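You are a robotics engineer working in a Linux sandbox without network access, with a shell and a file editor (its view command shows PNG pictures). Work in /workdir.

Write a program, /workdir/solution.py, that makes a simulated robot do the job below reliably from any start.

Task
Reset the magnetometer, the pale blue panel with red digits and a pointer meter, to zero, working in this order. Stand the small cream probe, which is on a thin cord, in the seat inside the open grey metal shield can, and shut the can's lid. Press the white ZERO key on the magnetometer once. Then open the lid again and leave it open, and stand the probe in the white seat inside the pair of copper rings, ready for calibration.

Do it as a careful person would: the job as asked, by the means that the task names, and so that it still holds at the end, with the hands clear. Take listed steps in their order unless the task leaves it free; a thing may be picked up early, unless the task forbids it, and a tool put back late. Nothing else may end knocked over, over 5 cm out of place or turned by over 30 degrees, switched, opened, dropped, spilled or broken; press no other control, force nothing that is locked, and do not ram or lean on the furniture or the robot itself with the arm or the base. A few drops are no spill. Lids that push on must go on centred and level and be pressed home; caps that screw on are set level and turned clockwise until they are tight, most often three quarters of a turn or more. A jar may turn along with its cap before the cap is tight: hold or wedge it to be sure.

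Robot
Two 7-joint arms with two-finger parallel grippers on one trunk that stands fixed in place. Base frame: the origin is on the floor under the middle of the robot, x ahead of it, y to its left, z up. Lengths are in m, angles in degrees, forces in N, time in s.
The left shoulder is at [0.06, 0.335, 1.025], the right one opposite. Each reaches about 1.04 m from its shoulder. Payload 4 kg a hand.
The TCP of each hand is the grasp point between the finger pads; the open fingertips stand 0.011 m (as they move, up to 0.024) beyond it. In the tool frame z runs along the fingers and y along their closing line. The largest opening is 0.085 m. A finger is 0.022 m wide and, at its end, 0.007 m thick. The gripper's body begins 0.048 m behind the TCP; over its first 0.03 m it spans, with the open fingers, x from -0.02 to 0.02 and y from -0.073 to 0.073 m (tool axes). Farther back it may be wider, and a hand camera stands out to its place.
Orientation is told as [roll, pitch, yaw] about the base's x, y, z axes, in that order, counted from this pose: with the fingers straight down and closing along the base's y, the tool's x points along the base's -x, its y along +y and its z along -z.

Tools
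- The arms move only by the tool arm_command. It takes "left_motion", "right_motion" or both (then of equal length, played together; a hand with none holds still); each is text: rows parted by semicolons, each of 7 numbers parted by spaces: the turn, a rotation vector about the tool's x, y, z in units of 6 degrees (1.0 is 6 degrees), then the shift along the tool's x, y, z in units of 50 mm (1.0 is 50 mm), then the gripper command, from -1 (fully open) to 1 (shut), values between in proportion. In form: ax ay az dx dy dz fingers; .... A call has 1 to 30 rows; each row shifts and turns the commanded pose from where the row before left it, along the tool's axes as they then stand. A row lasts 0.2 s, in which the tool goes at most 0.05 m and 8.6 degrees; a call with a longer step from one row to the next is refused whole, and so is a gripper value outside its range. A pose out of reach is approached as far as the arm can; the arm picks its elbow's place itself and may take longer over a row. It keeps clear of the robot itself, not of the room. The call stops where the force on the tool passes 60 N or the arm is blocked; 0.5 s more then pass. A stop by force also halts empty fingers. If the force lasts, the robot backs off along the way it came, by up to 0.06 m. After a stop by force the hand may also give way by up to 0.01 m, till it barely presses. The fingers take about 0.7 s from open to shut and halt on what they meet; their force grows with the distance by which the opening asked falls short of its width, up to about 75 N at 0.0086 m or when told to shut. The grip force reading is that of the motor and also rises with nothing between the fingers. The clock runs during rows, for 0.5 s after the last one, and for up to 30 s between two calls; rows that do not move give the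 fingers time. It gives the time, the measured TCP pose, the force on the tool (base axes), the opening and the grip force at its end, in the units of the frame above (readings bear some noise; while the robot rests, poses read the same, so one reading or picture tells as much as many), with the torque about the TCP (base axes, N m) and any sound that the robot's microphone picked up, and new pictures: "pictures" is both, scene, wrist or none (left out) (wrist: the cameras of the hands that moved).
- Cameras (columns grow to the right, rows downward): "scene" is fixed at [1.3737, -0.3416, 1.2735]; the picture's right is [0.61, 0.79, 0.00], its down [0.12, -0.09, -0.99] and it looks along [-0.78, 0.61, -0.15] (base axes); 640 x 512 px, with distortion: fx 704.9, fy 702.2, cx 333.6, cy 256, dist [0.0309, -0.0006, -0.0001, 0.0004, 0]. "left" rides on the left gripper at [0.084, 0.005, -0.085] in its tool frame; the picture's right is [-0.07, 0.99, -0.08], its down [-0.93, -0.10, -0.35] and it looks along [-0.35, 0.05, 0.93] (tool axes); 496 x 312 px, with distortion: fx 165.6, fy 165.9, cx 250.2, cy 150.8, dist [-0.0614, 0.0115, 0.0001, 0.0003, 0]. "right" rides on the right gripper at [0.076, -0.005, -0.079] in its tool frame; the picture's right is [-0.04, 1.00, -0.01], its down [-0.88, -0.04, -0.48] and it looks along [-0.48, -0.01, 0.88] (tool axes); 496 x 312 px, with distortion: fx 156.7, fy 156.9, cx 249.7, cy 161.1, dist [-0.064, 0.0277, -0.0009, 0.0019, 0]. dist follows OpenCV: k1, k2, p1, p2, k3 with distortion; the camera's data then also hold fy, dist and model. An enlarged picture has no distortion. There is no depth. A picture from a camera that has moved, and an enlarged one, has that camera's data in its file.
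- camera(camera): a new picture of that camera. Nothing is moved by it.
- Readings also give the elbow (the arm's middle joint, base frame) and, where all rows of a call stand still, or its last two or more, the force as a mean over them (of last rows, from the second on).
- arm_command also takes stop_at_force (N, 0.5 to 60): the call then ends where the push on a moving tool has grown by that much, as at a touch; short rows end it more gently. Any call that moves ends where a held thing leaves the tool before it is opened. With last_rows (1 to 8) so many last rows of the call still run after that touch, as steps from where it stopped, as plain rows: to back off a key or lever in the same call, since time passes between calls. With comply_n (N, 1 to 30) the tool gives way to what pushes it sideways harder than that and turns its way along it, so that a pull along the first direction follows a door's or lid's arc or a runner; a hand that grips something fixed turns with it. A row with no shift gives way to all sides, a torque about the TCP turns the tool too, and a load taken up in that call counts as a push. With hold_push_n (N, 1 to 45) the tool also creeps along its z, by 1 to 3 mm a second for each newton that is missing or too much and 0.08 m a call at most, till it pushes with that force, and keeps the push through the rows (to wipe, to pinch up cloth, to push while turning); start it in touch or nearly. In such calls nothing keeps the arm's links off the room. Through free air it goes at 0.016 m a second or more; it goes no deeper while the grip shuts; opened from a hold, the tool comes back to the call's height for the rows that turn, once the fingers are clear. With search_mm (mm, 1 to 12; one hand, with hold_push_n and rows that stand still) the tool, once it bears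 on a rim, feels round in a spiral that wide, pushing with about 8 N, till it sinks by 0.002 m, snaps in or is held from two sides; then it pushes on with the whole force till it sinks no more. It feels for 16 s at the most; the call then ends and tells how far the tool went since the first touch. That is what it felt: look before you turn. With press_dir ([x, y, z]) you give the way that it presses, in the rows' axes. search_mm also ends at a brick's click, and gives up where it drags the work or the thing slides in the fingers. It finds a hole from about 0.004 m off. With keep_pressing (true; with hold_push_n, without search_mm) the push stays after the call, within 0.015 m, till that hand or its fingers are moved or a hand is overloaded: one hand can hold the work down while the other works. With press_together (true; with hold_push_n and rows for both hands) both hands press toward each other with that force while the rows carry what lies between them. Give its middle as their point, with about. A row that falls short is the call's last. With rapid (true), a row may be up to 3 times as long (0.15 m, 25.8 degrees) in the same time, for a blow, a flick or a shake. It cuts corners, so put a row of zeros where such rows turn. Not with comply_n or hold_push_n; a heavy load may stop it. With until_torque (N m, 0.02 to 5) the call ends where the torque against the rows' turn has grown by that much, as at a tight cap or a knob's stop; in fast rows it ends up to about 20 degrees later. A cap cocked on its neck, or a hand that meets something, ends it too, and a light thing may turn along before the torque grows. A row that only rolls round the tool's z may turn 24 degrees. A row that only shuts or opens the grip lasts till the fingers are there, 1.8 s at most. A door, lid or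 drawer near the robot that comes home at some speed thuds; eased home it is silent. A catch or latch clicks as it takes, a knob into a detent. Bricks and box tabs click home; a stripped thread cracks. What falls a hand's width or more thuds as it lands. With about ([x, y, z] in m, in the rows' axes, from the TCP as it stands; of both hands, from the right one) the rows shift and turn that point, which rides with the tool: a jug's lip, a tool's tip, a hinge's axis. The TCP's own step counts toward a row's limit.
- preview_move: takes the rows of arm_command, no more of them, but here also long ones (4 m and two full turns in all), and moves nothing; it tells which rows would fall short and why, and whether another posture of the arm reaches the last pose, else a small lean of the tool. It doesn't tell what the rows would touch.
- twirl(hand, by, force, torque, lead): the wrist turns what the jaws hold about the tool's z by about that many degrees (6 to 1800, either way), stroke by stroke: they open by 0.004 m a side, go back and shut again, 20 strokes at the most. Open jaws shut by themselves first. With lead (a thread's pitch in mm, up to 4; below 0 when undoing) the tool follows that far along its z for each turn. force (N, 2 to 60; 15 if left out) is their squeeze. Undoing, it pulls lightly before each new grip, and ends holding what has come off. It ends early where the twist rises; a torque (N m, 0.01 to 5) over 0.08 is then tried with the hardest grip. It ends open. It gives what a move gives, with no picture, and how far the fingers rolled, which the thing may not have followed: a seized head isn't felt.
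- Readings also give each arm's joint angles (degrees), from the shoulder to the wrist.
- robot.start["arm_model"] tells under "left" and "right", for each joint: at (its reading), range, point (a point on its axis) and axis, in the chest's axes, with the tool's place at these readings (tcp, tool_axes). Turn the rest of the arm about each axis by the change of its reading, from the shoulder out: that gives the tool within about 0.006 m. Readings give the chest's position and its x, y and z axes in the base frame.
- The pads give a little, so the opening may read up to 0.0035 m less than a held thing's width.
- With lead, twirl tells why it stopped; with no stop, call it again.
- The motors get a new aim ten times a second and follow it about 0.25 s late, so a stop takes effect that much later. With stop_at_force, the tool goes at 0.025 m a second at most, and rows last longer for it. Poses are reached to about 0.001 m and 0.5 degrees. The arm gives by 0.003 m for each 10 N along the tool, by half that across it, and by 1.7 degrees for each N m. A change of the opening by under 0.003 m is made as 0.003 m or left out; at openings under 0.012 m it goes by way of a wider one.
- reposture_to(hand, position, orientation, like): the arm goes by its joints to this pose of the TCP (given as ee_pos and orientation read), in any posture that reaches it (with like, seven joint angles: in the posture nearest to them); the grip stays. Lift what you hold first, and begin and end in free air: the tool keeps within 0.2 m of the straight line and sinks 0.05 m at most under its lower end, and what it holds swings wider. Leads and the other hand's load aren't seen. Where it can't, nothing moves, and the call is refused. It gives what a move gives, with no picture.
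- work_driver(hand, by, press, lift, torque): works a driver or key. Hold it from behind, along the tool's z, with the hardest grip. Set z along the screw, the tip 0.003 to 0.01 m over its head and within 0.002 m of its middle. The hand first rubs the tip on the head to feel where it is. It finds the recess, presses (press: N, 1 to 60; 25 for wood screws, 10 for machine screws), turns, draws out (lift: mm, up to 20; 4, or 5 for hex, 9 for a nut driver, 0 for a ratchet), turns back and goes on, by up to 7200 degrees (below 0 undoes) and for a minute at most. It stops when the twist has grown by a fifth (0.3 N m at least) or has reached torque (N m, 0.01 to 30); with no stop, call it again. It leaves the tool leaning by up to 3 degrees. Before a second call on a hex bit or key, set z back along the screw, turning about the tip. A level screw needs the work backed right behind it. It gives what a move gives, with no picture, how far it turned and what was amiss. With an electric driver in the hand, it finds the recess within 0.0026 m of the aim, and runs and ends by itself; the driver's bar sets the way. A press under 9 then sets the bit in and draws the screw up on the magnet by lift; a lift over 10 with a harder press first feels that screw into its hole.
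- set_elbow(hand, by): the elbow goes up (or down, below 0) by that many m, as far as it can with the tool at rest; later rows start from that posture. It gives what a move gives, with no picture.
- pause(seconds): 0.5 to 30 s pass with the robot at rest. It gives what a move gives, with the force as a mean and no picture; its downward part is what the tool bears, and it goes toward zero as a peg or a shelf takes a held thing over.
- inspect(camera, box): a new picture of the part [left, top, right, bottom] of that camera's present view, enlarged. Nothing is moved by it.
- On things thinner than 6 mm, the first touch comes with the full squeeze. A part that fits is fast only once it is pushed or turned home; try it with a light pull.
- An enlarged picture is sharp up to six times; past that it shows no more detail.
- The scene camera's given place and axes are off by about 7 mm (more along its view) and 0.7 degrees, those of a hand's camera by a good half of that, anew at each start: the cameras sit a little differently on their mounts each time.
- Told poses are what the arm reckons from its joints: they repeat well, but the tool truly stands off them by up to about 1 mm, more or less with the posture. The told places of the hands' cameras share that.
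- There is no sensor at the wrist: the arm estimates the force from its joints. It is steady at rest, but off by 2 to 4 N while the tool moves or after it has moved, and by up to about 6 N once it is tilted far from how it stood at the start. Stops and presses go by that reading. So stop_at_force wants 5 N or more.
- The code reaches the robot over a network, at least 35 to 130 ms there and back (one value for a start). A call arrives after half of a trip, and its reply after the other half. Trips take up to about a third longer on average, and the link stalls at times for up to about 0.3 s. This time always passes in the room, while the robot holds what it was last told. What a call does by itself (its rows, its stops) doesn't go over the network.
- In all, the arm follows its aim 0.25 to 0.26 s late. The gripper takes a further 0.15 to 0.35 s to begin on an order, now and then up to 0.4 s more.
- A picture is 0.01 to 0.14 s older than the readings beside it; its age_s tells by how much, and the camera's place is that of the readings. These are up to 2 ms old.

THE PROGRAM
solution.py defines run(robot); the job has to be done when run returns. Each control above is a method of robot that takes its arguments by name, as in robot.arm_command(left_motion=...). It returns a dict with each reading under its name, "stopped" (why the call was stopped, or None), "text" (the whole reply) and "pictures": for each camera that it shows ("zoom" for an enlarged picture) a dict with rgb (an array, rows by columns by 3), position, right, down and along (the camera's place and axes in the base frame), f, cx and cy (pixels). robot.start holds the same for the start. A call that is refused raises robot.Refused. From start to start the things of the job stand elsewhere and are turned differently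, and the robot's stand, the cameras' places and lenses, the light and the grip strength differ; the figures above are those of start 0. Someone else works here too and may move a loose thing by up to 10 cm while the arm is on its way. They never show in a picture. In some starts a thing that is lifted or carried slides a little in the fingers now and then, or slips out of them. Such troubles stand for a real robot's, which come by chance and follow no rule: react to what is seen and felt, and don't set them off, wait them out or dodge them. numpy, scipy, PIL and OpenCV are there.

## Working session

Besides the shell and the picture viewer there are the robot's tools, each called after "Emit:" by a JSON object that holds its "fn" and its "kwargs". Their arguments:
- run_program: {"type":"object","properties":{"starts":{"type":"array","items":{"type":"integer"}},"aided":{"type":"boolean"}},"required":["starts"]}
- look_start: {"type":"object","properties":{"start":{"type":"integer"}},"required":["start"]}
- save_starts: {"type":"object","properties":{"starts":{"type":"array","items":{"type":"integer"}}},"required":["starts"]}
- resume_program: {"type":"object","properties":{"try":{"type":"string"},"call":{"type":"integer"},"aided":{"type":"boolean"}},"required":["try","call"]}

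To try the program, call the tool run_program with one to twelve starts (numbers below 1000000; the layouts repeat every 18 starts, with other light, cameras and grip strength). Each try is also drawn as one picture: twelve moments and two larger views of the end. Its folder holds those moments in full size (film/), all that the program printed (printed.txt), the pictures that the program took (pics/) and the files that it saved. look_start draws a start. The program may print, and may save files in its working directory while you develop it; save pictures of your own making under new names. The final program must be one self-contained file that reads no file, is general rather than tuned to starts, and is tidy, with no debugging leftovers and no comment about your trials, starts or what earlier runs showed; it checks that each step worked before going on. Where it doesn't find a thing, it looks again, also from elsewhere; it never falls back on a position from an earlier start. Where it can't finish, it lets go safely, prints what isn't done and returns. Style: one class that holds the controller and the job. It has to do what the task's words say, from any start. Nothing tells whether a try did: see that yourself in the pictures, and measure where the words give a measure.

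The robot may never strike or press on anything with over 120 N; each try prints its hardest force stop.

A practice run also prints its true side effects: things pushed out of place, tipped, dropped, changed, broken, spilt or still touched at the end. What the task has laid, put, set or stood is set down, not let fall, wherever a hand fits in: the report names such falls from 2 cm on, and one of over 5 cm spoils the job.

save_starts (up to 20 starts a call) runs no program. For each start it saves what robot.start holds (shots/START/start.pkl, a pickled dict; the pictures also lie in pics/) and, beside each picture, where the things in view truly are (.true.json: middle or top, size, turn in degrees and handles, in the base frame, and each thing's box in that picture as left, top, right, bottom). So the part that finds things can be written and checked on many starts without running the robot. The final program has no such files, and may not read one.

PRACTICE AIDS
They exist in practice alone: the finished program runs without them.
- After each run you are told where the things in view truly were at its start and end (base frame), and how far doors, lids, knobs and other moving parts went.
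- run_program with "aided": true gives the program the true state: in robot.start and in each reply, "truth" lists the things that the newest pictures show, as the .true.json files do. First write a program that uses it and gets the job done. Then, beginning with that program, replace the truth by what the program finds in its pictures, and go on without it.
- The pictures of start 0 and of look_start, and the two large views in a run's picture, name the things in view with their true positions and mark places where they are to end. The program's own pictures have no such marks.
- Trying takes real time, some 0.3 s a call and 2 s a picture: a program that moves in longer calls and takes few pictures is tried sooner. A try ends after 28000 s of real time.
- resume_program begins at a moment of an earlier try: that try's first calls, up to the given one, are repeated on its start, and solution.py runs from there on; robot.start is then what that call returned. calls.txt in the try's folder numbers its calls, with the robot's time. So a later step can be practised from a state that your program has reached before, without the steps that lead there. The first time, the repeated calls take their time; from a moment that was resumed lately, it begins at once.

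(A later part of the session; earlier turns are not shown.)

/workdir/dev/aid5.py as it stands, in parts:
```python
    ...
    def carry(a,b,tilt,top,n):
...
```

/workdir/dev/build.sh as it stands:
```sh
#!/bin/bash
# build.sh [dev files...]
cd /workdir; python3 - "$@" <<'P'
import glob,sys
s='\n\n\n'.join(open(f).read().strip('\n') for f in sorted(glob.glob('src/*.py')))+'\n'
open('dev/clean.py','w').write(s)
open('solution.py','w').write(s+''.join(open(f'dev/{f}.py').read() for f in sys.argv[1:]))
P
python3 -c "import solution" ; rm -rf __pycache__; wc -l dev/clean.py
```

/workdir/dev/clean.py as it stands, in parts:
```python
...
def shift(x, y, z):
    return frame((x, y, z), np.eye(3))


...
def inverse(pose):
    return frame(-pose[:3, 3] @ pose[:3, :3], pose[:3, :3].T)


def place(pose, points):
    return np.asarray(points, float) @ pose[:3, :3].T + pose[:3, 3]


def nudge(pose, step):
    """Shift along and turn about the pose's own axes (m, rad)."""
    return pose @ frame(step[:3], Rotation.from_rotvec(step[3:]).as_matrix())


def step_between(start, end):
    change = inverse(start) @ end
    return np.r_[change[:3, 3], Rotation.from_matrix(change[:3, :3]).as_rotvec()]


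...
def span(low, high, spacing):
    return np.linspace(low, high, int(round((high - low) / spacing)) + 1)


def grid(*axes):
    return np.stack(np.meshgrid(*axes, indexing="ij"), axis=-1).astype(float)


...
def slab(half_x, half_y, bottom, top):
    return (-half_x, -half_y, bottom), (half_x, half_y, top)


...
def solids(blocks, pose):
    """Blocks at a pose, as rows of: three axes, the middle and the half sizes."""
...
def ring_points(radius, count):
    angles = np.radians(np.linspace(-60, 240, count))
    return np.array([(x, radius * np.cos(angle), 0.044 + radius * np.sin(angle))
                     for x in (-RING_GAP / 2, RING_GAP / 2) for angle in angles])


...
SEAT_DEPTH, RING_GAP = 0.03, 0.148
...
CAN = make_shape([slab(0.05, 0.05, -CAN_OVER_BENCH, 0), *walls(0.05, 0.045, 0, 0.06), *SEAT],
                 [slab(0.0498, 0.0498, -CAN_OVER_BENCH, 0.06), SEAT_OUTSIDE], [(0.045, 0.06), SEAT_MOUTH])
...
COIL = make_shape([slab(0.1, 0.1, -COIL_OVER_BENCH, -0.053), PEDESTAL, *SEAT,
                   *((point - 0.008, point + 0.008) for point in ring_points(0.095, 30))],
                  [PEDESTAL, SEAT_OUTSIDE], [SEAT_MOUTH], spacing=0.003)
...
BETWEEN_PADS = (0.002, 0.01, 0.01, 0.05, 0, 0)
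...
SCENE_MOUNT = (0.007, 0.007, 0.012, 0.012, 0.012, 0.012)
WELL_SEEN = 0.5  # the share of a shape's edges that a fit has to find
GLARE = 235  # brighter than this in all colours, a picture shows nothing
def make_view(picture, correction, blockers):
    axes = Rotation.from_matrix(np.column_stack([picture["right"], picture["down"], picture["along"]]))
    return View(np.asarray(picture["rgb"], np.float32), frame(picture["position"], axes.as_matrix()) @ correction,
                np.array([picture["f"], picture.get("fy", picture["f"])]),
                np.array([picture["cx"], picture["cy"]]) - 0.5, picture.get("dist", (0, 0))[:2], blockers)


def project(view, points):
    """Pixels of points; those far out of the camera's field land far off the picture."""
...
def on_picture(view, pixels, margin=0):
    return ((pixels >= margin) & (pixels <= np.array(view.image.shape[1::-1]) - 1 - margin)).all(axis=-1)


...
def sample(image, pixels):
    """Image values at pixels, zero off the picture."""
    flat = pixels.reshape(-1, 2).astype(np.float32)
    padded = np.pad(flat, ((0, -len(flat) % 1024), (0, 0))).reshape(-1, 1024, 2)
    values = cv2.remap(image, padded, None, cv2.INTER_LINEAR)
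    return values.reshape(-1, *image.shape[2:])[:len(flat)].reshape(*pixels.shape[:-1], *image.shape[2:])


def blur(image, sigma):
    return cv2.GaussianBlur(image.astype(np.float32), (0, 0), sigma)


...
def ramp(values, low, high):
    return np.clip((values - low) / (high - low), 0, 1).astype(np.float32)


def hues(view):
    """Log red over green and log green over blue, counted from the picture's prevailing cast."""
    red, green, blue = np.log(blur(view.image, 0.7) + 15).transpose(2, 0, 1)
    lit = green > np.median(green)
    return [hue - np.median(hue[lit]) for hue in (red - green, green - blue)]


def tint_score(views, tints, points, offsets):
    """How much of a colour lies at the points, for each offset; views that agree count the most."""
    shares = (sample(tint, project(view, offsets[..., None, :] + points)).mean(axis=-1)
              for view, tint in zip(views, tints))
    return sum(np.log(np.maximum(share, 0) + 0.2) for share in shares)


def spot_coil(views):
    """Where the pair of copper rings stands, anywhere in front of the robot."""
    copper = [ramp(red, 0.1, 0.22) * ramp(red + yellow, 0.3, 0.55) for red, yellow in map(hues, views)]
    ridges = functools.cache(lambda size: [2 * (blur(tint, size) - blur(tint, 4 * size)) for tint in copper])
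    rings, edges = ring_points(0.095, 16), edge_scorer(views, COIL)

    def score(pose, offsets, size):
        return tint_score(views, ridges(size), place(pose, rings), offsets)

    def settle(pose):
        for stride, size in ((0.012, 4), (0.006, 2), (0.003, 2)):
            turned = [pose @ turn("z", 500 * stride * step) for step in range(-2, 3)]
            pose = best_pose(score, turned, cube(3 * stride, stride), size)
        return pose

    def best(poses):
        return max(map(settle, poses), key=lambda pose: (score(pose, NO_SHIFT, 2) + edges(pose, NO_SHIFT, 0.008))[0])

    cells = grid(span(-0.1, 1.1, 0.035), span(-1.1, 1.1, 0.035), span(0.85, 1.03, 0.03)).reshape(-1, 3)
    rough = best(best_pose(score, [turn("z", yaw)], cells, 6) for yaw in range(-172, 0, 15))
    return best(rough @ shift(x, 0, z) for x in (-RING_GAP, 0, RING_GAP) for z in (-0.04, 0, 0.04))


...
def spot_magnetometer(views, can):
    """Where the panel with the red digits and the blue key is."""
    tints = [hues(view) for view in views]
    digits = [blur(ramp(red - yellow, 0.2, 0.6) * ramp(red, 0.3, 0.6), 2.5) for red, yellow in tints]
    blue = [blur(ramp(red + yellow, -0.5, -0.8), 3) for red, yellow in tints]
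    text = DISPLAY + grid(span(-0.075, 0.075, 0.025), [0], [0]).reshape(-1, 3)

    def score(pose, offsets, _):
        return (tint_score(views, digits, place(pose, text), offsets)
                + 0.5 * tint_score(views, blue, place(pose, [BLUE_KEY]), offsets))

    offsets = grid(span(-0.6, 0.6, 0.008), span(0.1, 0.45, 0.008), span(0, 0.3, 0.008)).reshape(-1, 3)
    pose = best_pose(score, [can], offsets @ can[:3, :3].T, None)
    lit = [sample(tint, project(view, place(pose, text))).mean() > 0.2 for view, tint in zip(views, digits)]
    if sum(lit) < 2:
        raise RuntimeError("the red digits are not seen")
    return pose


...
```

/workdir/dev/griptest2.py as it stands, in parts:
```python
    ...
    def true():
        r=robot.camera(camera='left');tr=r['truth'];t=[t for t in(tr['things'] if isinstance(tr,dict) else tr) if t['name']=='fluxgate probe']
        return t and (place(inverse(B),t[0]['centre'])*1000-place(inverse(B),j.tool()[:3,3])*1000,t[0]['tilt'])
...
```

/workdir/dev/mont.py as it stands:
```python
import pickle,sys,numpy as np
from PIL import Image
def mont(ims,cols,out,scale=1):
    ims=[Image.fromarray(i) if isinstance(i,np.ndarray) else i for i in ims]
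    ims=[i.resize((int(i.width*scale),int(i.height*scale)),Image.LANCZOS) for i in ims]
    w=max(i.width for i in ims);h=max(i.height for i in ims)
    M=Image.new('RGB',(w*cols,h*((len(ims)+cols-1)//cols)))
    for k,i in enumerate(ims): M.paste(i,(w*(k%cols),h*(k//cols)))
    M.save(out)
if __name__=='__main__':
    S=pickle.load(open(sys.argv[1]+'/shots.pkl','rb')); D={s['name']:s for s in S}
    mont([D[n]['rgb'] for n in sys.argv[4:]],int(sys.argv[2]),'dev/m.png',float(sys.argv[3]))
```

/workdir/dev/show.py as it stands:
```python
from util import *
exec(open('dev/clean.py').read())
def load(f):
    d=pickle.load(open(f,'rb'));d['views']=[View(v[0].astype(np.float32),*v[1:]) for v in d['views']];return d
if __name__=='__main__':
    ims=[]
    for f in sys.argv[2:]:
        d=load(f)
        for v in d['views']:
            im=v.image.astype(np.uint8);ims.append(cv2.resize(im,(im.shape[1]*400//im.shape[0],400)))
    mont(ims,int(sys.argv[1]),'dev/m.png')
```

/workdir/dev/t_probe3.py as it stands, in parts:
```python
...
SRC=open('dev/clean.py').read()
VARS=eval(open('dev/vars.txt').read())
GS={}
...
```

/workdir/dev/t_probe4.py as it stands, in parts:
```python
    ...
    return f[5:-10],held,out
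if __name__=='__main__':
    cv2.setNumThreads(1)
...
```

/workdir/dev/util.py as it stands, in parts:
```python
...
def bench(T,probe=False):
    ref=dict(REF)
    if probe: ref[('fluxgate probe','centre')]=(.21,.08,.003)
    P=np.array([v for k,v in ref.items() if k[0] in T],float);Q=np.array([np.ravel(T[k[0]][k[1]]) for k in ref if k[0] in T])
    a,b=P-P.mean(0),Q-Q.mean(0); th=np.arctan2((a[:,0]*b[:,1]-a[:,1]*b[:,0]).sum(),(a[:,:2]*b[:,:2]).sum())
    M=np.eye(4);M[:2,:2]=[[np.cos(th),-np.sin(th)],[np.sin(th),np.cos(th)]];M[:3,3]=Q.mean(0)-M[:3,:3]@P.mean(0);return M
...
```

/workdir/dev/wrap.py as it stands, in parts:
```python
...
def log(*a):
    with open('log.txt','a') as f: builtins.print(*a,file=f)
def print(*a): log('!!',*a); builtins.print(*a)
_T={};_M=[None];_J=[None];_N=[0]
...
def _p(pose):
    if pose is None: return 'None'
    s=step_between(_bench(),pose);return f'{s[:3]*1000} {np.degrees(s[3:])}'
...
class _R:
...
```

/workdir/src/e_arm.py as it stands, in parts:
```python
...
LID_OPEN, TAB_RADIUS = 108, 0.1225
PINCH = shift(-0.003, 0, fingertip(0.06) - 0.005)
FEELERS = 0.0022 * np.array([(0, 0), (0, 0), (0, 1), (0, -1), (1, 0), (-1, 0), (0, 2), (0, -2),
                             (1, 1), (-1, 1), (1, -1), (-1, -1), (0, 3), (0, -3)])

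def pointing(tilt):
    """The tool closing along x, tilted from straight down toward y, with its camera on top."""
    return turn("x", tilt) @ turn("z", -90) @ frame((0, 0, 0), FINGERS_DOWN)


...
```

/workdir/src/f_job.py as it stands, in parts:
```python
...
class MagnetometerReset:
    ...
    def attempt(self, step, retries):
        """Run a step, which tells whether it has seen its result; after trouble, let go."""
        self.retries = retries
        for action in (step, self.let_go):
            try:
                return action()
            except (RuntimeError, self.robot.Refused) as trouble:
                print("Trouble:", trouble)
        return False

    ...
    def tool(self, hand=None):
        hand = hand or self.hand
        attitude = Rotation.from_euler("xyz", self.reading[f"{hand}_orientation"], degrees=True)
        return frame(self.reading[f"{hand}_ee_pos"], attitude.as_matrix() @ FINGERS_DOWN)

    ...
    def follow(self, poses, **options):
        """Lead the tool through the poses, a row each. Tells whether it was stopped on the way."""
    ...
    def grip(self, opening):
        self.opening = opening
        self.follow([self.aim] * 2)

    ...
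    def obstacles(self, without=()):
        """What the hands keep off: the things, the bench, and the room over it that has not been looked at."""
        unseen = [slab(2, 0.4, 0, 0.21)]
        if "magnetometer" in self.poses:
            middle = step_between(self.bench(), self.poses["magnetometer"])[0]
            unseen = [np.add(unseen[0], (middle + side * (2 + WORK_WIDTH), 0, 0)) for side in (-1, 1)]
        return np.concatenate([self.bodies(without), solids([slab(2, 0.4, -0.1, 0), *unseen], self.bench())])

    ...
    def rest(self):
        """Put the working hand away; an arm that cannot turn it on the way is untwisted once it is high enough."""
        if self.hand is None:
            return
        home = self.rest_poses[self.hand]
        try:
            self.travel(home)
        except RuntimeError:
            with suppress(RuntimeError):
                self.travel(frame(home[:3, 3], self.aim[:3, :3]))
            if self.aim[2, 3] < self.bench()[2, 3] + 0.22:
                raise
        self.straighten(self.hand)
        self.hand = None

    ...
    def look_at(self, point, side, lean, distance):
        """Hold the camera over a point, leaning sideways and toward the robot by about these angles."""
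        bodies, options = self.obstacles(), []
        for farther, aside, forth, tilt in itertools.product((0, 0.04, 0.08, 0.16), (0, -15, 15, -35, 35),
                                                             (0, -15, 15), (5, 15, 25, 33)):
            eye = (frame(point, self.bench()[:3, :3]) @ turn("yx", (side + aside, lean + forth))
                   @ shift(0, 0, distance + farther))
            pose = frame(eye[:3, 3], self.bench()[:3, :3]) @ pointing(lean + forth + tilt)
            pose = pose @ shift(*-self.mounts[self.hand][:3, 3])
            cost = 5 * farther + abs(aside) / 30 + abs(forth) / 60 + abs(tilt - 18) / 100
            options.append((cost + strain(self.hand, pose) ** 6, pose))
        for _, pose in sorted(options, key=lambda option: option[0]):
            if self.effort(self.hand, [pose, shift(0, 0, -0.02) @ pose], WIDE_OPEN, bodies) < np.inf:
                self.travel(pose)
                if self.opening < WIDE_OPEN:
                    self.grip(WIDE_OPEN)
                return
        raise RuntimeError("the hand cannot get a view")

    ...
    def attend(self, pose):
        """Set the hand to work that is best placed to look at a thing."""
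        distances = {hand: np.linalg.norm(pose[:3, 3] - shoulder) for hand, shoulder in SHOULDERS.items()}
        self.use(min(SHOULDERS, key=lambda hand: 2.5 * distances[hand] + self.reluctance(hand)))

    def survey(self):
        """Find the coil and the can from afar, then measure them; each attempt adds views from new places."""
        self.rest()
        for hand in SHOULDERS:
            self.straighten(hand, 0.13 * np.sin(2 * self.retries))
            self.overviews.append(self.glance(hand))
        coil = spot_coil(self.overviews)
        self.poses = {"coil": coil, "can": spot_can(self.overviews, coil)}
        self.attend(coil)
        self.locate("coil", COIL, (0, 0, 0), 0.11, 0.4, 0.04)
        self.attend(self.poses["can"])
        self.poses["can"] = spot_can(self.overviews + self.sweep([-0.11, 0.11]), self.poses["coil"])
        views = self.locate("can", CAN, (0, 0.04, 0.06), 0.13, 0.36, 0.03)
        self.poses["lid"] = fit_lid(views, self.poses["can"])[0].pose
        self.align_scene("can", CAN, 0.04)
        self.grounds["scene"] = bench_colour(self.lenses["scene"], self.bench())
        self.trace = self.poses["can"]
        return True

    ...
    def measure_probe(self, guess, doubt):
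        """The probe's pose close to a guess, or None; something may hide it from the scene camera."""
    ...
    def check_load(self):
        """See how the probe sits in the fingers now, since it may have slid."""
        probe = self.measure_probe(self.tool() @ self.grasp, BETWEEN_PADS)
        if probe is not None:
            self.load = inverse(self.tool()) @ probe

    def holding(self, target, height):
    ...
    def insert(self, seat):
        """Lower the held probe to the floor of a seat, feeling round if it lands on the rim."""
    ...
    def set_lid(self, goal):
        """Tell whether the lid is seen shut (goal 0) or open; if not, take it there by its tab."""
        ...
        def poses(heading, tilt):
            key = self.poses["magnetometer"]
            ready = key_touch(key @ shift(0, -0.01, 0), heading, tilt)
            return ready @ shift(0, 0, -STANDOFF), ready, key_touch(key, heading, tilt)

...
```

```bash
cd /workdir && cat > dev/sets.py <<'E'
from util import *
for f in('a_geom','b_shapes','c_see','d_find'): exec(open(f'src/{f}.py').read())
none=solids([slab(.01,.01,-5,-4)],np.eye(4))
def cases():
    seen=set();out=[]
    for d in sorted(glob.glob('runs/0*'),reverse=True):
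        s=int(d.split('start')[1]);p=sorted(glob.glob(d+'/*_COIL.pkl'))
        if s in seen or not p or not os.path.exists(d+'/pics/006_right.png') or d[5:8] in('020','021','022','023'): continue
        seen.add(s);out.append(d)
    return out+[f'shots/{s}' for s in sorted(map(int,os.listdir('shots')))]
def get(d):
    if d.startswith('shots'):
        st=pickle.load(open(f'{d}/start.pkl','rb'));T={}
        for f in glob.glob(f'{d}/pics/*.true.json'): T.update({t['name']:t for t in json.load(open(f))['things']})
        return bench(T,True),[make_view(p,np.eye(4),none) for p in st['pictures'].values()]
    M=pickle.load(open(sorted(glob.glob(d+'/*_COIL.pkl'))[0],'rb'))['bench'];V=[]
    for n in('000_scene','000_left','000_right','003_left','006_right'):
        p=json.load(open(f'{d}/pics/{n}.json'));p['rgb']=cv2.imread(f'{d}/pics/{n}.png')[...,::-1];V.append(make_view(p,np.eye(4),none))
    return M,V
E
cat > /tmp/h.py <<'E'
import sys;sys.path.insert(0,'dev')
from sets import *
C=cases();print(len(C));R=[];Y=[]
for d in C:
    M,V=get(d)
    for v in V:
        r,y=hues(v);u=project(v,place(M@shift(-.26,-.03,.025),ring_points(.095,30)));k=on_picture(v,u,8)
        if k.sum()>25:
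            uu=u[k][:,None]+grid(span(-8,8,1),span(-8,8,1)).reshape(-1,2);a,b=sample(r,uu),sample(y,uu);i=np.argsort(a,1)[:,-25];j=np.arange(len(i))
            R.append((np.median(a[j,i]),np.median(b[j,i])))
        m=cv2.erode((y>.5).astype(np.uint8),np.ones((9,9)))>0
        if m.sum()>300: Y.append((np.median(r[m]),np.median(y[m])))
for n,A in(('ring',R),('yellow',Y)):
    A=np.array(A);print(n,len(A),*[np.percentile(x,[0,2,10,50,90,98,100]) for x in(A[:,0],A[:,1],A[:,1]-A[:,0])],sep='\n')
E
python3 /tmp/h.py
```

```text
131
ring
346
[0.04 0.21 0.35 0.51 0.68 0.81 0.87]
[-0.02 -0.    0.06  0.4   0.87  1.14  1.5 ]
[-0.84 -0.71 -0.53 -0.08  0.38  0.62  0.99]
yellow
414
[-0.1   0.06  0.08  0.12  0.17  0.25  0.51]
[0.53 0.57 0.68 0.82 1.   1.09 1.17]
[0.28 0.39 0.55 0.71 0.88 0.98 1.05]
```

```bash
cd /workdir && cat > dev/t_coil.py <<'E'
from sets import *
from multiprocessing import Pool
SRC='\n'.join(open(f'src/{f}.py').read() for f in('a_geom','b_shapes','c_see','d_find'))
GS={}
for k,subs in eval(open('dev/vars.txt').read()).items():
    s=SRC
    for a,b in subs: assert a in s,a; s=s.replace(a,b)
    GS[k]={};exec(s,GS[k])
def one(d):
    M,V=get(d);out={}
    for k,G in GS.items():
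        try: c=G['spot_coil'](V)
        except RuntimeError: out[k]=None;continue
        out[k]=c
    return d,M,out
if __name__=='__main__':
    cv2.setNumThreads(1)
    with Pool(2) as P: R=P.map(one,cases(),1)
    pickle.dump(R,open('/tmp/coil.pkl','wb'))
    for k in GS:
        E={d:step_between(M@shift(-.26,-.03,.025),o[k]) for d,M,o in R if o[k] is not None}
        bad={d:e for d,e in E.items() if np.abs(e[:3]).max()>.035 or abs(e[5])>.15}
        print(k,'rms',np.sqrt(np.mean([e**2 for d,e in E.items() if d not in bad],0))[[0,1,2,5]]*1000,'unseen',[d[5:] for d,M,o in R if o[k] is None],'bad',[(d[5:],(e[[0,1,2,5]]*(1e3,1e3,1e3,57)).round().astype(int).tolist()) for d,e in bad.items()])
E
cat > dev/vars.txt <<'E'
{'cur':[],'a':[('ramp(red, 0.1, 0.22) * ramp(red + yellow, 0.3, 0.55)','ramp(red - 0.2 * yellow, 0.04, 0.18) * ramp(red + yellow, 0.3, 0.55)')]}
E
time python3 dev/t_coil.py
```

```text
cur rms [ 5.08  8.19  7.86 16.19] unseen [] bad [('026_start238', [638, 58, -65, -34]), ('024_start64', [-6, 15, -40, -2]), ('/207', [11, -3, -37, -2]), ('/222', [0, -24, -48, 2])]
a rms [ 4.28  8.13  7.99 17.07] unseen [] bad [('024_start64', [-3, 12, -38, 0]), ('/207', [11, -3, -37, -2]), ('/222', [0, -24, -48, 2])]
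real	6m25.044s
user	11m37.550s
sys	0m58.811s
```

```bash
cd /workdir && python3 - <<'E'
import sys;sys.path.insert(0,'dev');from ed import *
sub('d','ramp(red, 0.1, 0.22) * ramp(red + yellow, 0.3, 0.55)','ramp(red - 0.2 * yellow, 0.04, 0.18) * ramp(red + yellow, 0.3, 0.55)')
E
cat > /tmp/h.py <<'E'
import sys;sys.path.insert(0,'dev')
from sets import *
R=pickle.load(open('/tmp/coil.pkl','rb'));rings=ring_points(.095,16)
def stat(V,c):
    cop=[ramp(red - 0.2 * yellow, 0.04, 0.18) * ramp(red + yellow, 0.3, 0.55) for red,yellow in map(hues,V)]
    return sorted([sample(2*(blur(t,2)-blur(t,8)),project(v,place(c,rings))).mean() for v,t in zip(V,cop)])[::-1][:3]
S=[];F=[]
for i,(d,M,o) in enumerate(R):
    V=get(d)[1];S.append(stat(V,o['a']))
    if '238' in d or d[-3:] in('t64','207','222'): print(d,np.array(S[-1]),np.array(stat(V,o['cur'])))
    if i%9==0:
        W=[]
        for v in V:
            im=v.image.copy();u=project(v,place(M@shift(-.26,-.03,.025),np.r_[ring_points(.12,30)*(1.4,1,1),[(x,y,-.06) for x in(-.11,.11) for y in(-.11,.11)]]));u=u[u[:,0]>-999]
            if len(u)>2: cv2.fillConvexPoly(im,cv2.convexHull(u.astype(np.int32)),np.median(im.reshape(-1,3),0).tolist())
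            W.append(v._replace(image=im))
        F.append(stat(W,spot_coil(W)))
S=np.array(S);k=np.array([d[0]=='r' for d,_,_ in R])
for A in(S[k],S[~k]): print(np.percentile(A,[0,3,10,50],axis=0).T)
print(np.array(F).T)
E
python3 /tmp/h.py
```

```text
runs/026_start238 [0.73 0.23 0.08] [ 0.  0. -0.]
runs/024_start64 [0.54 0.35 0.32] [0.49 0.38 0.33]
shots/207 [0.42 0.27 0.14] [0.42 0.27 0.14]
shots/222 [0.56 0.25 0.05] [0.56 0.25 0.05]
shots/238 [0.77 0.22 0.  ] [0.77 0.22 0.  ]
[[0.49 0.53 0.57 0.74]
 [0.23 0.34 0.38 0.55]
 [0.06 0.08 0.15 0.34]]
[[ 0.42  0.55  0.62  0.78]
 [ 0.17  0.22  0.28  0.57]
 [-0.01  0.    0.    0.12]]
[[ 0.19  0.12  0.12  0.24  0.17  0.12  0.14  0.11  0.19  0.31  0.48  0.12  0.15  0.11  0.25]
 [ 0.    0.08  0.09  0.    0.    0.09  0.07  0.07  0.    0.    0.    0.04  0.    0.11  0.  ]
 [ 0.    0.08  0.09  0.    0.    0.    0.   -0.    0.    0.    0.    0.    0.    0.07  0.  ]]
```

```bash
cd /workdir && python3 - <<'E'
import sys;sys.path.insert(0,'dev');from ed import *
sub('d','''    return best(rough @ shift(x, 0, z) for x in (-RING_GAP, 0, RING_GAP) for z in (-0.04, 0, 0.04))
''','''    coil = best(rough @ shift(x, 0, z) for x in (-RING_GAP, 0, RING_GAP) for z in (-0.04, 0, 0.04))
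    if sum(showing(views, ridges(2), place(coil, rings)) > 0.15) < 2:
        raise RuntimeError("the copper rings are not seen")
    return coil
''')
sub('d','''def tint_score(views, tints, points, offsets):
    """How much of a colour lies at the points, for each offset; views that agree count the most."""
    shares = (sample(tint, project(view, offsets[..., None, :] + points)).mean(axis=-1)
              for view, tint in zip(views, tints))
    return sum(np.log(np.maximum(share, 0) + 0.2) for share in shares)
''','''def showing(views, tints, points):
    """How much of a colour each view shows at the points."""
    return np.array([sample(tint, project(view, points)).mean(axis=-1) for view, tint in zip(views, tints)])


def tint_score(views, tints, points, offsets):
    """The same over all views, for each offset of the points; views that agree count the most."""
    return np.log(np.maximum(showing(views, tints, offsets[..., None, :] + points), 0) + 0.2).sum(axis=0)
''')
sub('d','''    lit = [sample(tint, project(view, place(pose, text))).mean() > 0.2 for view, tint in zip(views, digits)]
    if sum(lit) < 2:
''','''    if sum(showing(views, digits, place(pose, text)) > 0.2) < 2:
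''')
sub('c','WELL_SEEN = 0.5','WELL_SEEN = 0.4')
sub('f','''        bodies, options = self.obstacles(), []
''','''        if self.hand is None:
            self.attend(shift(*point))
        bodies, options = self.obstacles(), []
''')
sub('f','except (RuntimeError, self.robot.Refused) as trouble','except (RuntimeError, ValueError, self.robot.Refused) as trouble')
E
grep -B14 -A8 "tab slipped" runs/026_start235/log.txt | sed -E 's/ +/ /g; s/q \[[^]]*\]//' | cut -c1-140; grep -v "^   #.*w85\|^==\|CAN\|COIL" runs/026_start232/log.txt | tail -44 | sed -E 's/ +/ /g; s/q \[[^]]*\]//; s/moved \[[^]]*\]//; s/row .*asked;/STOP/' | cut -c1-140 | grep "PROBE\|STOP\|plan"
```

```text
cheapest ('left', 45, 42)
 #121 t189 l [ 65.5 -119.2 211.4] F [-1 2 0] w78.0  -0.0
 #122 t191 l [ 0.1 -97.4 131.1] F [-1 2 1] w78.0  -0.0
 #123 t193 l [ -0.1 -68.8 120.1] F [0 2 0] w78.0  -0.0
 #124 t195 l [ 0.2 -68.3 119.3] F [-4 13 -5] w60.0  0.0
 #125 t197 l [ 0. -55.9 139.2] F [-17 2 0] w60.0  11.6
 #126 t198 l [ 0.1 -55.6 139.5] F [-5 1 -1] w59.6  11.9
 #127 t200 l [ 0.1 -37.2 159.7] F [-3 -2 0] w60.0  25.2
 #128 t201 l [ -0. -13. 176.1] F [ 1 -2 -3] w60.0  39.6
 #129 t202 l [ 0.1 14.6 185.6] F [ 2 -1 -2] w60.0  54.0
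 #130 t204 l [ -0.1 36. 189.5] F [ -5 -12 5] w60.0  64.9
 #131 t205 l [ 0.1 60.6 189.9] F [ -4 -15 11] w60.0  77.6
 #132 t206 l [ -0.2 89.9 182.3] F [-6 -9 10] w60.0  93.9
 #133 t208 l [ -0.4 120.9 163.3] F [-2 2 -2] w55.6  row 4 (left hand): the held thing left the tool; the commanded pose is now 113.3
!! Trouble: the lid's tab slipped out of the fingers
 #134 t209 l [ -0.5 120.9 163.5] F [-2 2 -2] w55.6  113.3
 #135 t210 l [ -0.3 94.2 193.2] F [2 3 0] w55.6  113.3
 #136 t213 l [ 62.2 -187.4 301.1] F [1 4 2] w55.6  113.3
 #137 t215 l [ 62.9 -186.3 300.9] F [1 2 3] w55.6  113.3
== attempt 0 None t 215.0
 #138 t218 l [ 64.7 -137.8 190.6] F [1 2 1] w85.2  113.3
 #140 t221 l [ -56.8 -157.5 191.5] F [1 0 0] w85.2  113.3
141_LID [ 0.1 51.9 62.3] [-122.1 -0. 0. ] sup 0.65 113.3
 #157 t246 l [-260. -43.7 155.9] F [2 1 1] w28.3  STOP 108.4
160_PROBE 2 [-259.9 -29.1 73.7] [-0.3 -0.3 0.1] sup 0.87  centre [-260.1 -28.9 118.7] true centre [-259. -27.9 114. ] tilt 4
160_PROBE 2 [-260.7 -29. 74.6] [ 1.8 -0.3 0.1] sup 0.82  centre [-260.9 -30.4 119.6] true centre [-259. -27.9 114. ] tilt 4
 #162 t251 l [-260.1 -45.4 155.5] F [1 0 1] w28.3  STOP 108.4
165_PROBE 2 [-260.7 -29.6 73.9] [ 0.3 0.1 -0.4] sup 0.86  centre [-260.6 -29.8 118.9] true centre [-259.8 -28.5 115. ] tilt 4
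165_PROBE 2 [-260.9 -30. 74.2] [ 0.1 0.1 -0.4] sup 0.91  centre [-260.9 -30.1 119.2] true centre [-259.8 -28.5 115. ] tilt 4
 #167 t255 l [-259.8 -42.2 156. ] F [ 2 -1 0] w28.3  STOP 108.4
170_PROBE 2 [-260.2 -26.8 74.2] [ 0.2 -0.3 0.2] sup 0.87  centre [-260.4 -27. 119.2] true centre [-259.4 -25.7 115. ] tilt 4
170_PROBE 2 [-260.9 -29.3 75.7] [-1.5 -0.3 0.2] sup 0.92  centre [-261.1 -28.2 120.7] true centre [-259.4 -25.7 115. ] tilt 4
 #172 t259 l [-259.5 -47.4 156.2] F [ 2 -1 1] w28.1  STOP 108.4
175_PROBE 2 [-258.7 -29.4 72.8] [1.8 0. 0.3] sup 0.81  centre [-258.7 -30.9 117.7] true centre [-257.8 -29.5 114. ] tilt 5
175_PROBE 2 [-258.8 -29.8 73. ] [1.5 0. 0.3] sup 0.80  centre [-258.8 -31. 118. ] true centre [-257.8 -29.5 114. ] tilt 5
 #177 t263 l [-258.1 -45.2 156.5] F [ 2 -1 2] w28.1  STOP 108.4
180_PROBE 2 [-258.8 -29.6 73.4] [0.3 0.5 0.4] sup 0.82  centre [-258.4 -29.8 118.4] true centre [-257. -28.9 115. ] tilt 3
180_PROBE 2 [-260.4 -32.8 76. ] [-0.4 0.5 0.4] sup 0.87  centre [-260. -32.5 121. ] true centre [-257. -28.9 115. ] tilt 3
 #182 t267 l [-260.9 -42.4 155.8] F [ 2 -1 0] w28.1  STOP 108.4
185_PROBE 2 [-260.7 -27. 71.5] [ 0.5 -0. -0.1] sup 0.92  centre [-260.7 -27.4 116.5] true centre [-259.4 -25.7 113. ] tilt 4
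185_PROBE 2 [-261.1 -28.2 72.2] [-0.3 0. -0.1] sup 0.88  centre [-261.1 -28. 117.2] true centre [-259.4 -25.7 113. ] tilt 4
 #187 t271 l [-260.4 -39.6 155.9] F [ 3 -1 0] w28.1  STOP 108.4
190_PROBE 2 [-259.5 -25.4 74.7] [-0.4 -0.2 0.1] sup 0.86  centre [-259.6 -25. 119.7] true centre [-258.5 -23.7 116. ] tilt 3
190_PROBE 2 [-260. -27. 75.6] [-1.5 -0.2 0.1] sup 0.87  centre [-260.2 -25.8 120.6] true centre [-258.5 -23.7 116. ] tilt 3
 #193 t278 l [-259.8 -48.7 127.1] F [ 1 -1 1] w28.1  STOP 108.4
197_PROBE 2 [-258. -32.4 26.4] [-0.2 -0. -0.5] sup 0.92  centre [-258. -32.2 71.4] true centre [-257.3 -31.7 70. ] tilt 1
197_PROBE 2 [-258. -32.4 26.4] [-0.2 0. -0.5] sup 0.91  centre [-258. -32.2 71.4] true centre [-257.3 -31.7 70. ] tilt 1
```

```bash
cd /workdir && cat dev/show4.py | head -20; ls runs/026_start232/*PROBE.pkl | tr '\n' ' ' | sed 's/runs.026_start232.//g'; grep -A22 "^plan" runs/026_start232/log.txt | tail -21 | sed -E 's/ +/ /g; s/q \[[^]]*\]//; s/row .*asked;/STOP/' | cut -c1-170; dev/build.sh wrap; python3 dev/show4.py 026_start232/155 026_start232/160
```

```text
from show import *
ims=[]
for f in sys.argv[1:]:
    d=load('runs/'+f+'_PROBE.pkl');V=d['views'];r=fit_near(V,PROBE,d['guess'],*d['args']) if os.environ.get('R') else Fit(d['pose'],0)
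    c=place(r.pose,(0,0,.05))
    for v in V:
        im=draw(globals(),v,[(PROBE,r.pose)],1);u=project(v,c);k=pixels_per_metre(v,c)*.06
        M=np.array([[175/k,0,175-u[0]*175/k],[0,175/k,175-u[1]*175/k]]);ims.append(cv2.warpAffine(im,M,(350,350)))
mont(ims,4,'dev/m.png')
056_PROBE.pkl 062_PROBE.pkl 069_PROBE.pkl 149_PROBE.pkl 155_PROBE.pkl 160_PROBE.pkl 165_PROBE.pkl 170_PROBE.pkl 175_PROBE.pkl 180_PROBE.pkl 185_PROBE.pkl 190_PROBE.pkl 197_PROBE.pkl  #143 t224 l [-313.7 -119. 160.1] F [ 1 -1 0] w84.9  108.4
144_COIL 2 [-260.2 -29.5 26.2] [ 0. -0. 0.] sup 0.81 moved [ 0.3 -0.8 1. ]
145_COIL 1 [-257.2 -25.1 21.9] [0. 0. 0.] sup 0.83 moved [ 3. 4.4 -4.3]
 #146 t227 l [-313.7 -119. 159.7] F [ 1 -1 -1] w44.9  108.4
 #147 t231 l [ 2.4 -32.3 137.4] F [2 0 1] w44.9  108.4
149_PROBE 2 [-1.6 0.5 0.9] [-0.6 1.4 0.5] sup 0.96 moved [-0.5 0.5 0.1] centre [-0.6 1. 45.9] true centre [ 0.8 0.8 45. ] tilt 0
149_PROBE 2 [-1.6 0.5 0.9] [-0.6 1.4 0.5] sup 0.96 moved [-0.4 0.5 0.1] centre [-0.6 1. 45.9] true centre [ 0.8 0.8 45. ] tilt 0
 #150 t235 l [ 0.5 -11.9 102. ] F [ 3 -2 1] w44.9  108.4
 #151 t236 l [ 0.3 -12.3 102.4] F [ 3 -2 1] w28.3  108.4
 #152 t237 l [ 1. -11.8 143.5] F [ 2 0 -2] w28.3  108.4
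 #153 t243 l [-260.5 -43.6 171.9] F [2 0 1] w28.3  108.4
155_PROBE 2 [-260.4 -32.8 74.5] [-2.2 -0.1 0.1] sup 0.91 moved [-0. -2.6 4.2] centre [-260.5 -31.1 119.5] true centre [-259.2 -29.3 115. ] tilt 2
155_PROBE 2 [-261.1 -34.9 75.7] [-3.7 -0.1 0.1] sup 0.90 moved [-0.7 -4.8 5.5] centre [-261.2 -32. 120.7] true centre [-259.2 -29.3 115. ] tilt 2
 #156 t245 l [-260. -44. 164.2] F [3 0 0] w28.3  108.4
 #157 t246 l [-260. -43.7 155.9] F [2 1 1] w28.3  STOP 108.4
 #158 t248 l [-260.7 -44.2 170.5] F [ 2 0 -1] w28.3  108.4
160_PROBE 2 [-259.9 -29.1 73.7] [-0.3 -0.3 0.1] sup 0.87 moved [ 0.4 -2.2 4.3] centre [-260.1 -28.9 118.7] true centre [-259. -27.9 114. ] tilt 4
160_PROBE 2 [-260.7 -29. 74.6] [ 1.8 -0.3 0.1] sup 0.82 moved [-0.5 -2.1 5.2] centre [-260.9 -30.4 119.6] true centre [-259. -27.9 114. ] tilt 4
 #161 t249 l [-260.1 -45.2 164.8] F [3 1 0] w28.3  108.4
 #162 t251 l [-260.1 -45.4 155.5] F [1 0 1] w28.3  STOP 108.4
 #163 t252 l [-260.7 -45.6 170.8] F [ 2 0 -2] w28.3  108.4
1279 dev/clean.py
```

View /workdir/dev/m.png

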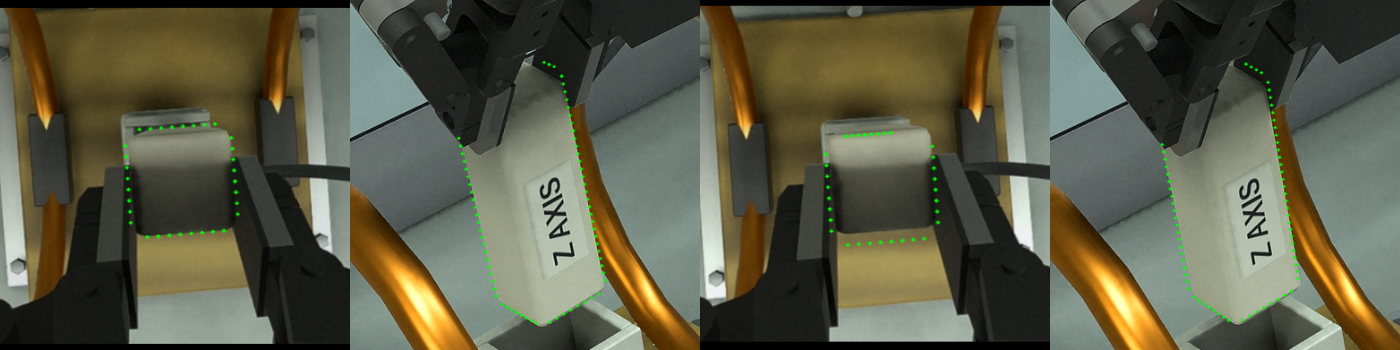

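```bash
cd /workdir && python3 - <<'E'
import sys;sys.path.insert(0,'dev');from ed import *
cut('e','FEELERS = ','def pointing','''FEELERS = 0.0038 * np.array([(0, 0), (0, -1), (0, 1), (0, 0), (0, -2), (0, 2), (1, 0), (-1, 0),
                             (1, 1), (-1, 1), (1, -1), (-1, -1)])


''')
sub('f','''        """See how the probe sits in the fingers now, since it may have slid."""
        probe = self.measure_probe(self.tool() @ self.grasp, BETWEEN_PADS)
        if probe is not None:
            self.load = inverse(self.tool()) @ probe
''','''        """See how far the probe has slid in the fingers; a slide that can hardly be seen counts by half."""
        probe = self.measure_probe(self.tool() @ self.grasp, BETWEEN_PADS)
        if probe is not None:
            slide = step_between(self.tool() @ self.grasp, probe)
            self.load = nudge(self.grasp, slide * np.clip(np.linalg.norm(slide[:2]) / 0.008, 0.5, 1))
''')
E
grep -A5 "^FEELERS" src/e_arm.py; cat > dev/drop.py <<'E'


class Dropper(Dev):
    """Practice only: opens the fingers part way through a carry."""
    drops=0;armed=False
    def run(s):
        steps=[(s.survey,4),(s.find_magnetometer,3),(lambda:s.set_lid(LID_OPEN),4),(lambda:s.stand_probe('can',CAN),10),(lambda:s.stand_probe('coil',COIL),10)]
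        for step,n in steps:
            if not any(s.attempt(step,r) for r in range(n)): print('gave up');break
        s.attempt(s.rest,0)
    def stand_probe(s,name,shape):
        s.goal=name;return super().stand_probe(name,shape)
    def insert(s,seat):
        s.armed=s.drops<(1 if s.goal=='can' else 2);return super().insert(seat)
    def move(s,poses,**k):
        if s.armed and s.load is not None:
            s.armed=False;s.drops+=1
            rng=np.random.default_rng(int(s.reading['clock']*1000));n=int(len(poses)*rng.uniform(.05,.9))+1
            s.follow(poses[:n]);s.grasp=None;s.grip(.042);s.grip(0);log('DROPPED at',_p(s.tool()))
            raise RuntimeError('(forced drop)')
        return super().move(poses,**k)
def print(*a): log('!!',*a)
def run(robot):
    _T.clear();_N[0]=0
    _J[0]=Dropper(_R(robot));_J[0].run()
E
grep -h -B1 "probe slipped" runs/0*/log.txt | grep "#" | sed -E 's/ +/ /g; s/q \[[^]]*\]//; s/the commanded.*now//' | cut -c1-120; dev/build.sh wrap drop
```

```text
FEELERS = 0.0038 * np.array([(0, 0), (0, -1), (0, 1), (0, 0), (0, -2), (0, 2), (1, 0), (-1, 0),
                             (1, 1), (-1, 1), (1, -1), (-1, -1)])


def pointing(tilt):
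    """The tool closing along x, tilted from straight down toward y, with its camera on top."""
 #166 t292 l [ -0.6 -20.6 138.4] F [-2 5 -1] w0.0  row 3 (left hand): the held thing left the tool;  106.5
 #60 t103 l [209.1 56.5 98.6] F [ 1 0 -1] w0.0  row 3 (left hand): the held thing left the tool;  108.9
 #59 t97 l [188.5 50. 189.4] F [2 0 0] w0.0  row 5 (left hand): the held thing left the tool;  102.7
 #120 t250 l [-203.5 -185.2 211.2] F [-1 1 1] w0.0  row 3 (left hand): the held thing left the tool;  110.6
 #139 t310 r [ 2.5 -14. 99.1] F [ 1 -3 -3] w27.2  row 3 (right hand): the held thing left the tool; the commanded pose i
 #262 t510 r [ 8.6 -1.4 138.3] F [ 3 -1 -1] w0.0  row 3 (right hand): the held thing left the tool; the commanded pose i
 #84 t138 l [-11.5 0.2 139.2] F [ 0 1 -1] w0.0  row 3 (left hand): the held thing left the tool;  111.7
 #161 t259 l [-10.8 0.3 139.1] F [0 0 0] w0.0  row 3 (left hand): the held thing left the tool;  111.7
 #84 t142 r [ 0.3 -19.8 138. ] F [ 0 -2 -3] w0.0  row 3 (right hand): the held thing left the tool; the commanded pose i
 #185 t304 r [-250.2 -32.3 163.1] F [ 2 -2 0] w0.0  row 3 (right hand): the held thing left the tool; the commanded pose
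1280 dev/clean.py
```

```bash
cd /workdir && sed -i 's/rng.uniform(.05,.9)/rng.uniform(.1,.95)**2/' dev/drop.py && dev/build.sh wrap drop
```

```text
1280 dev/clean.py
```

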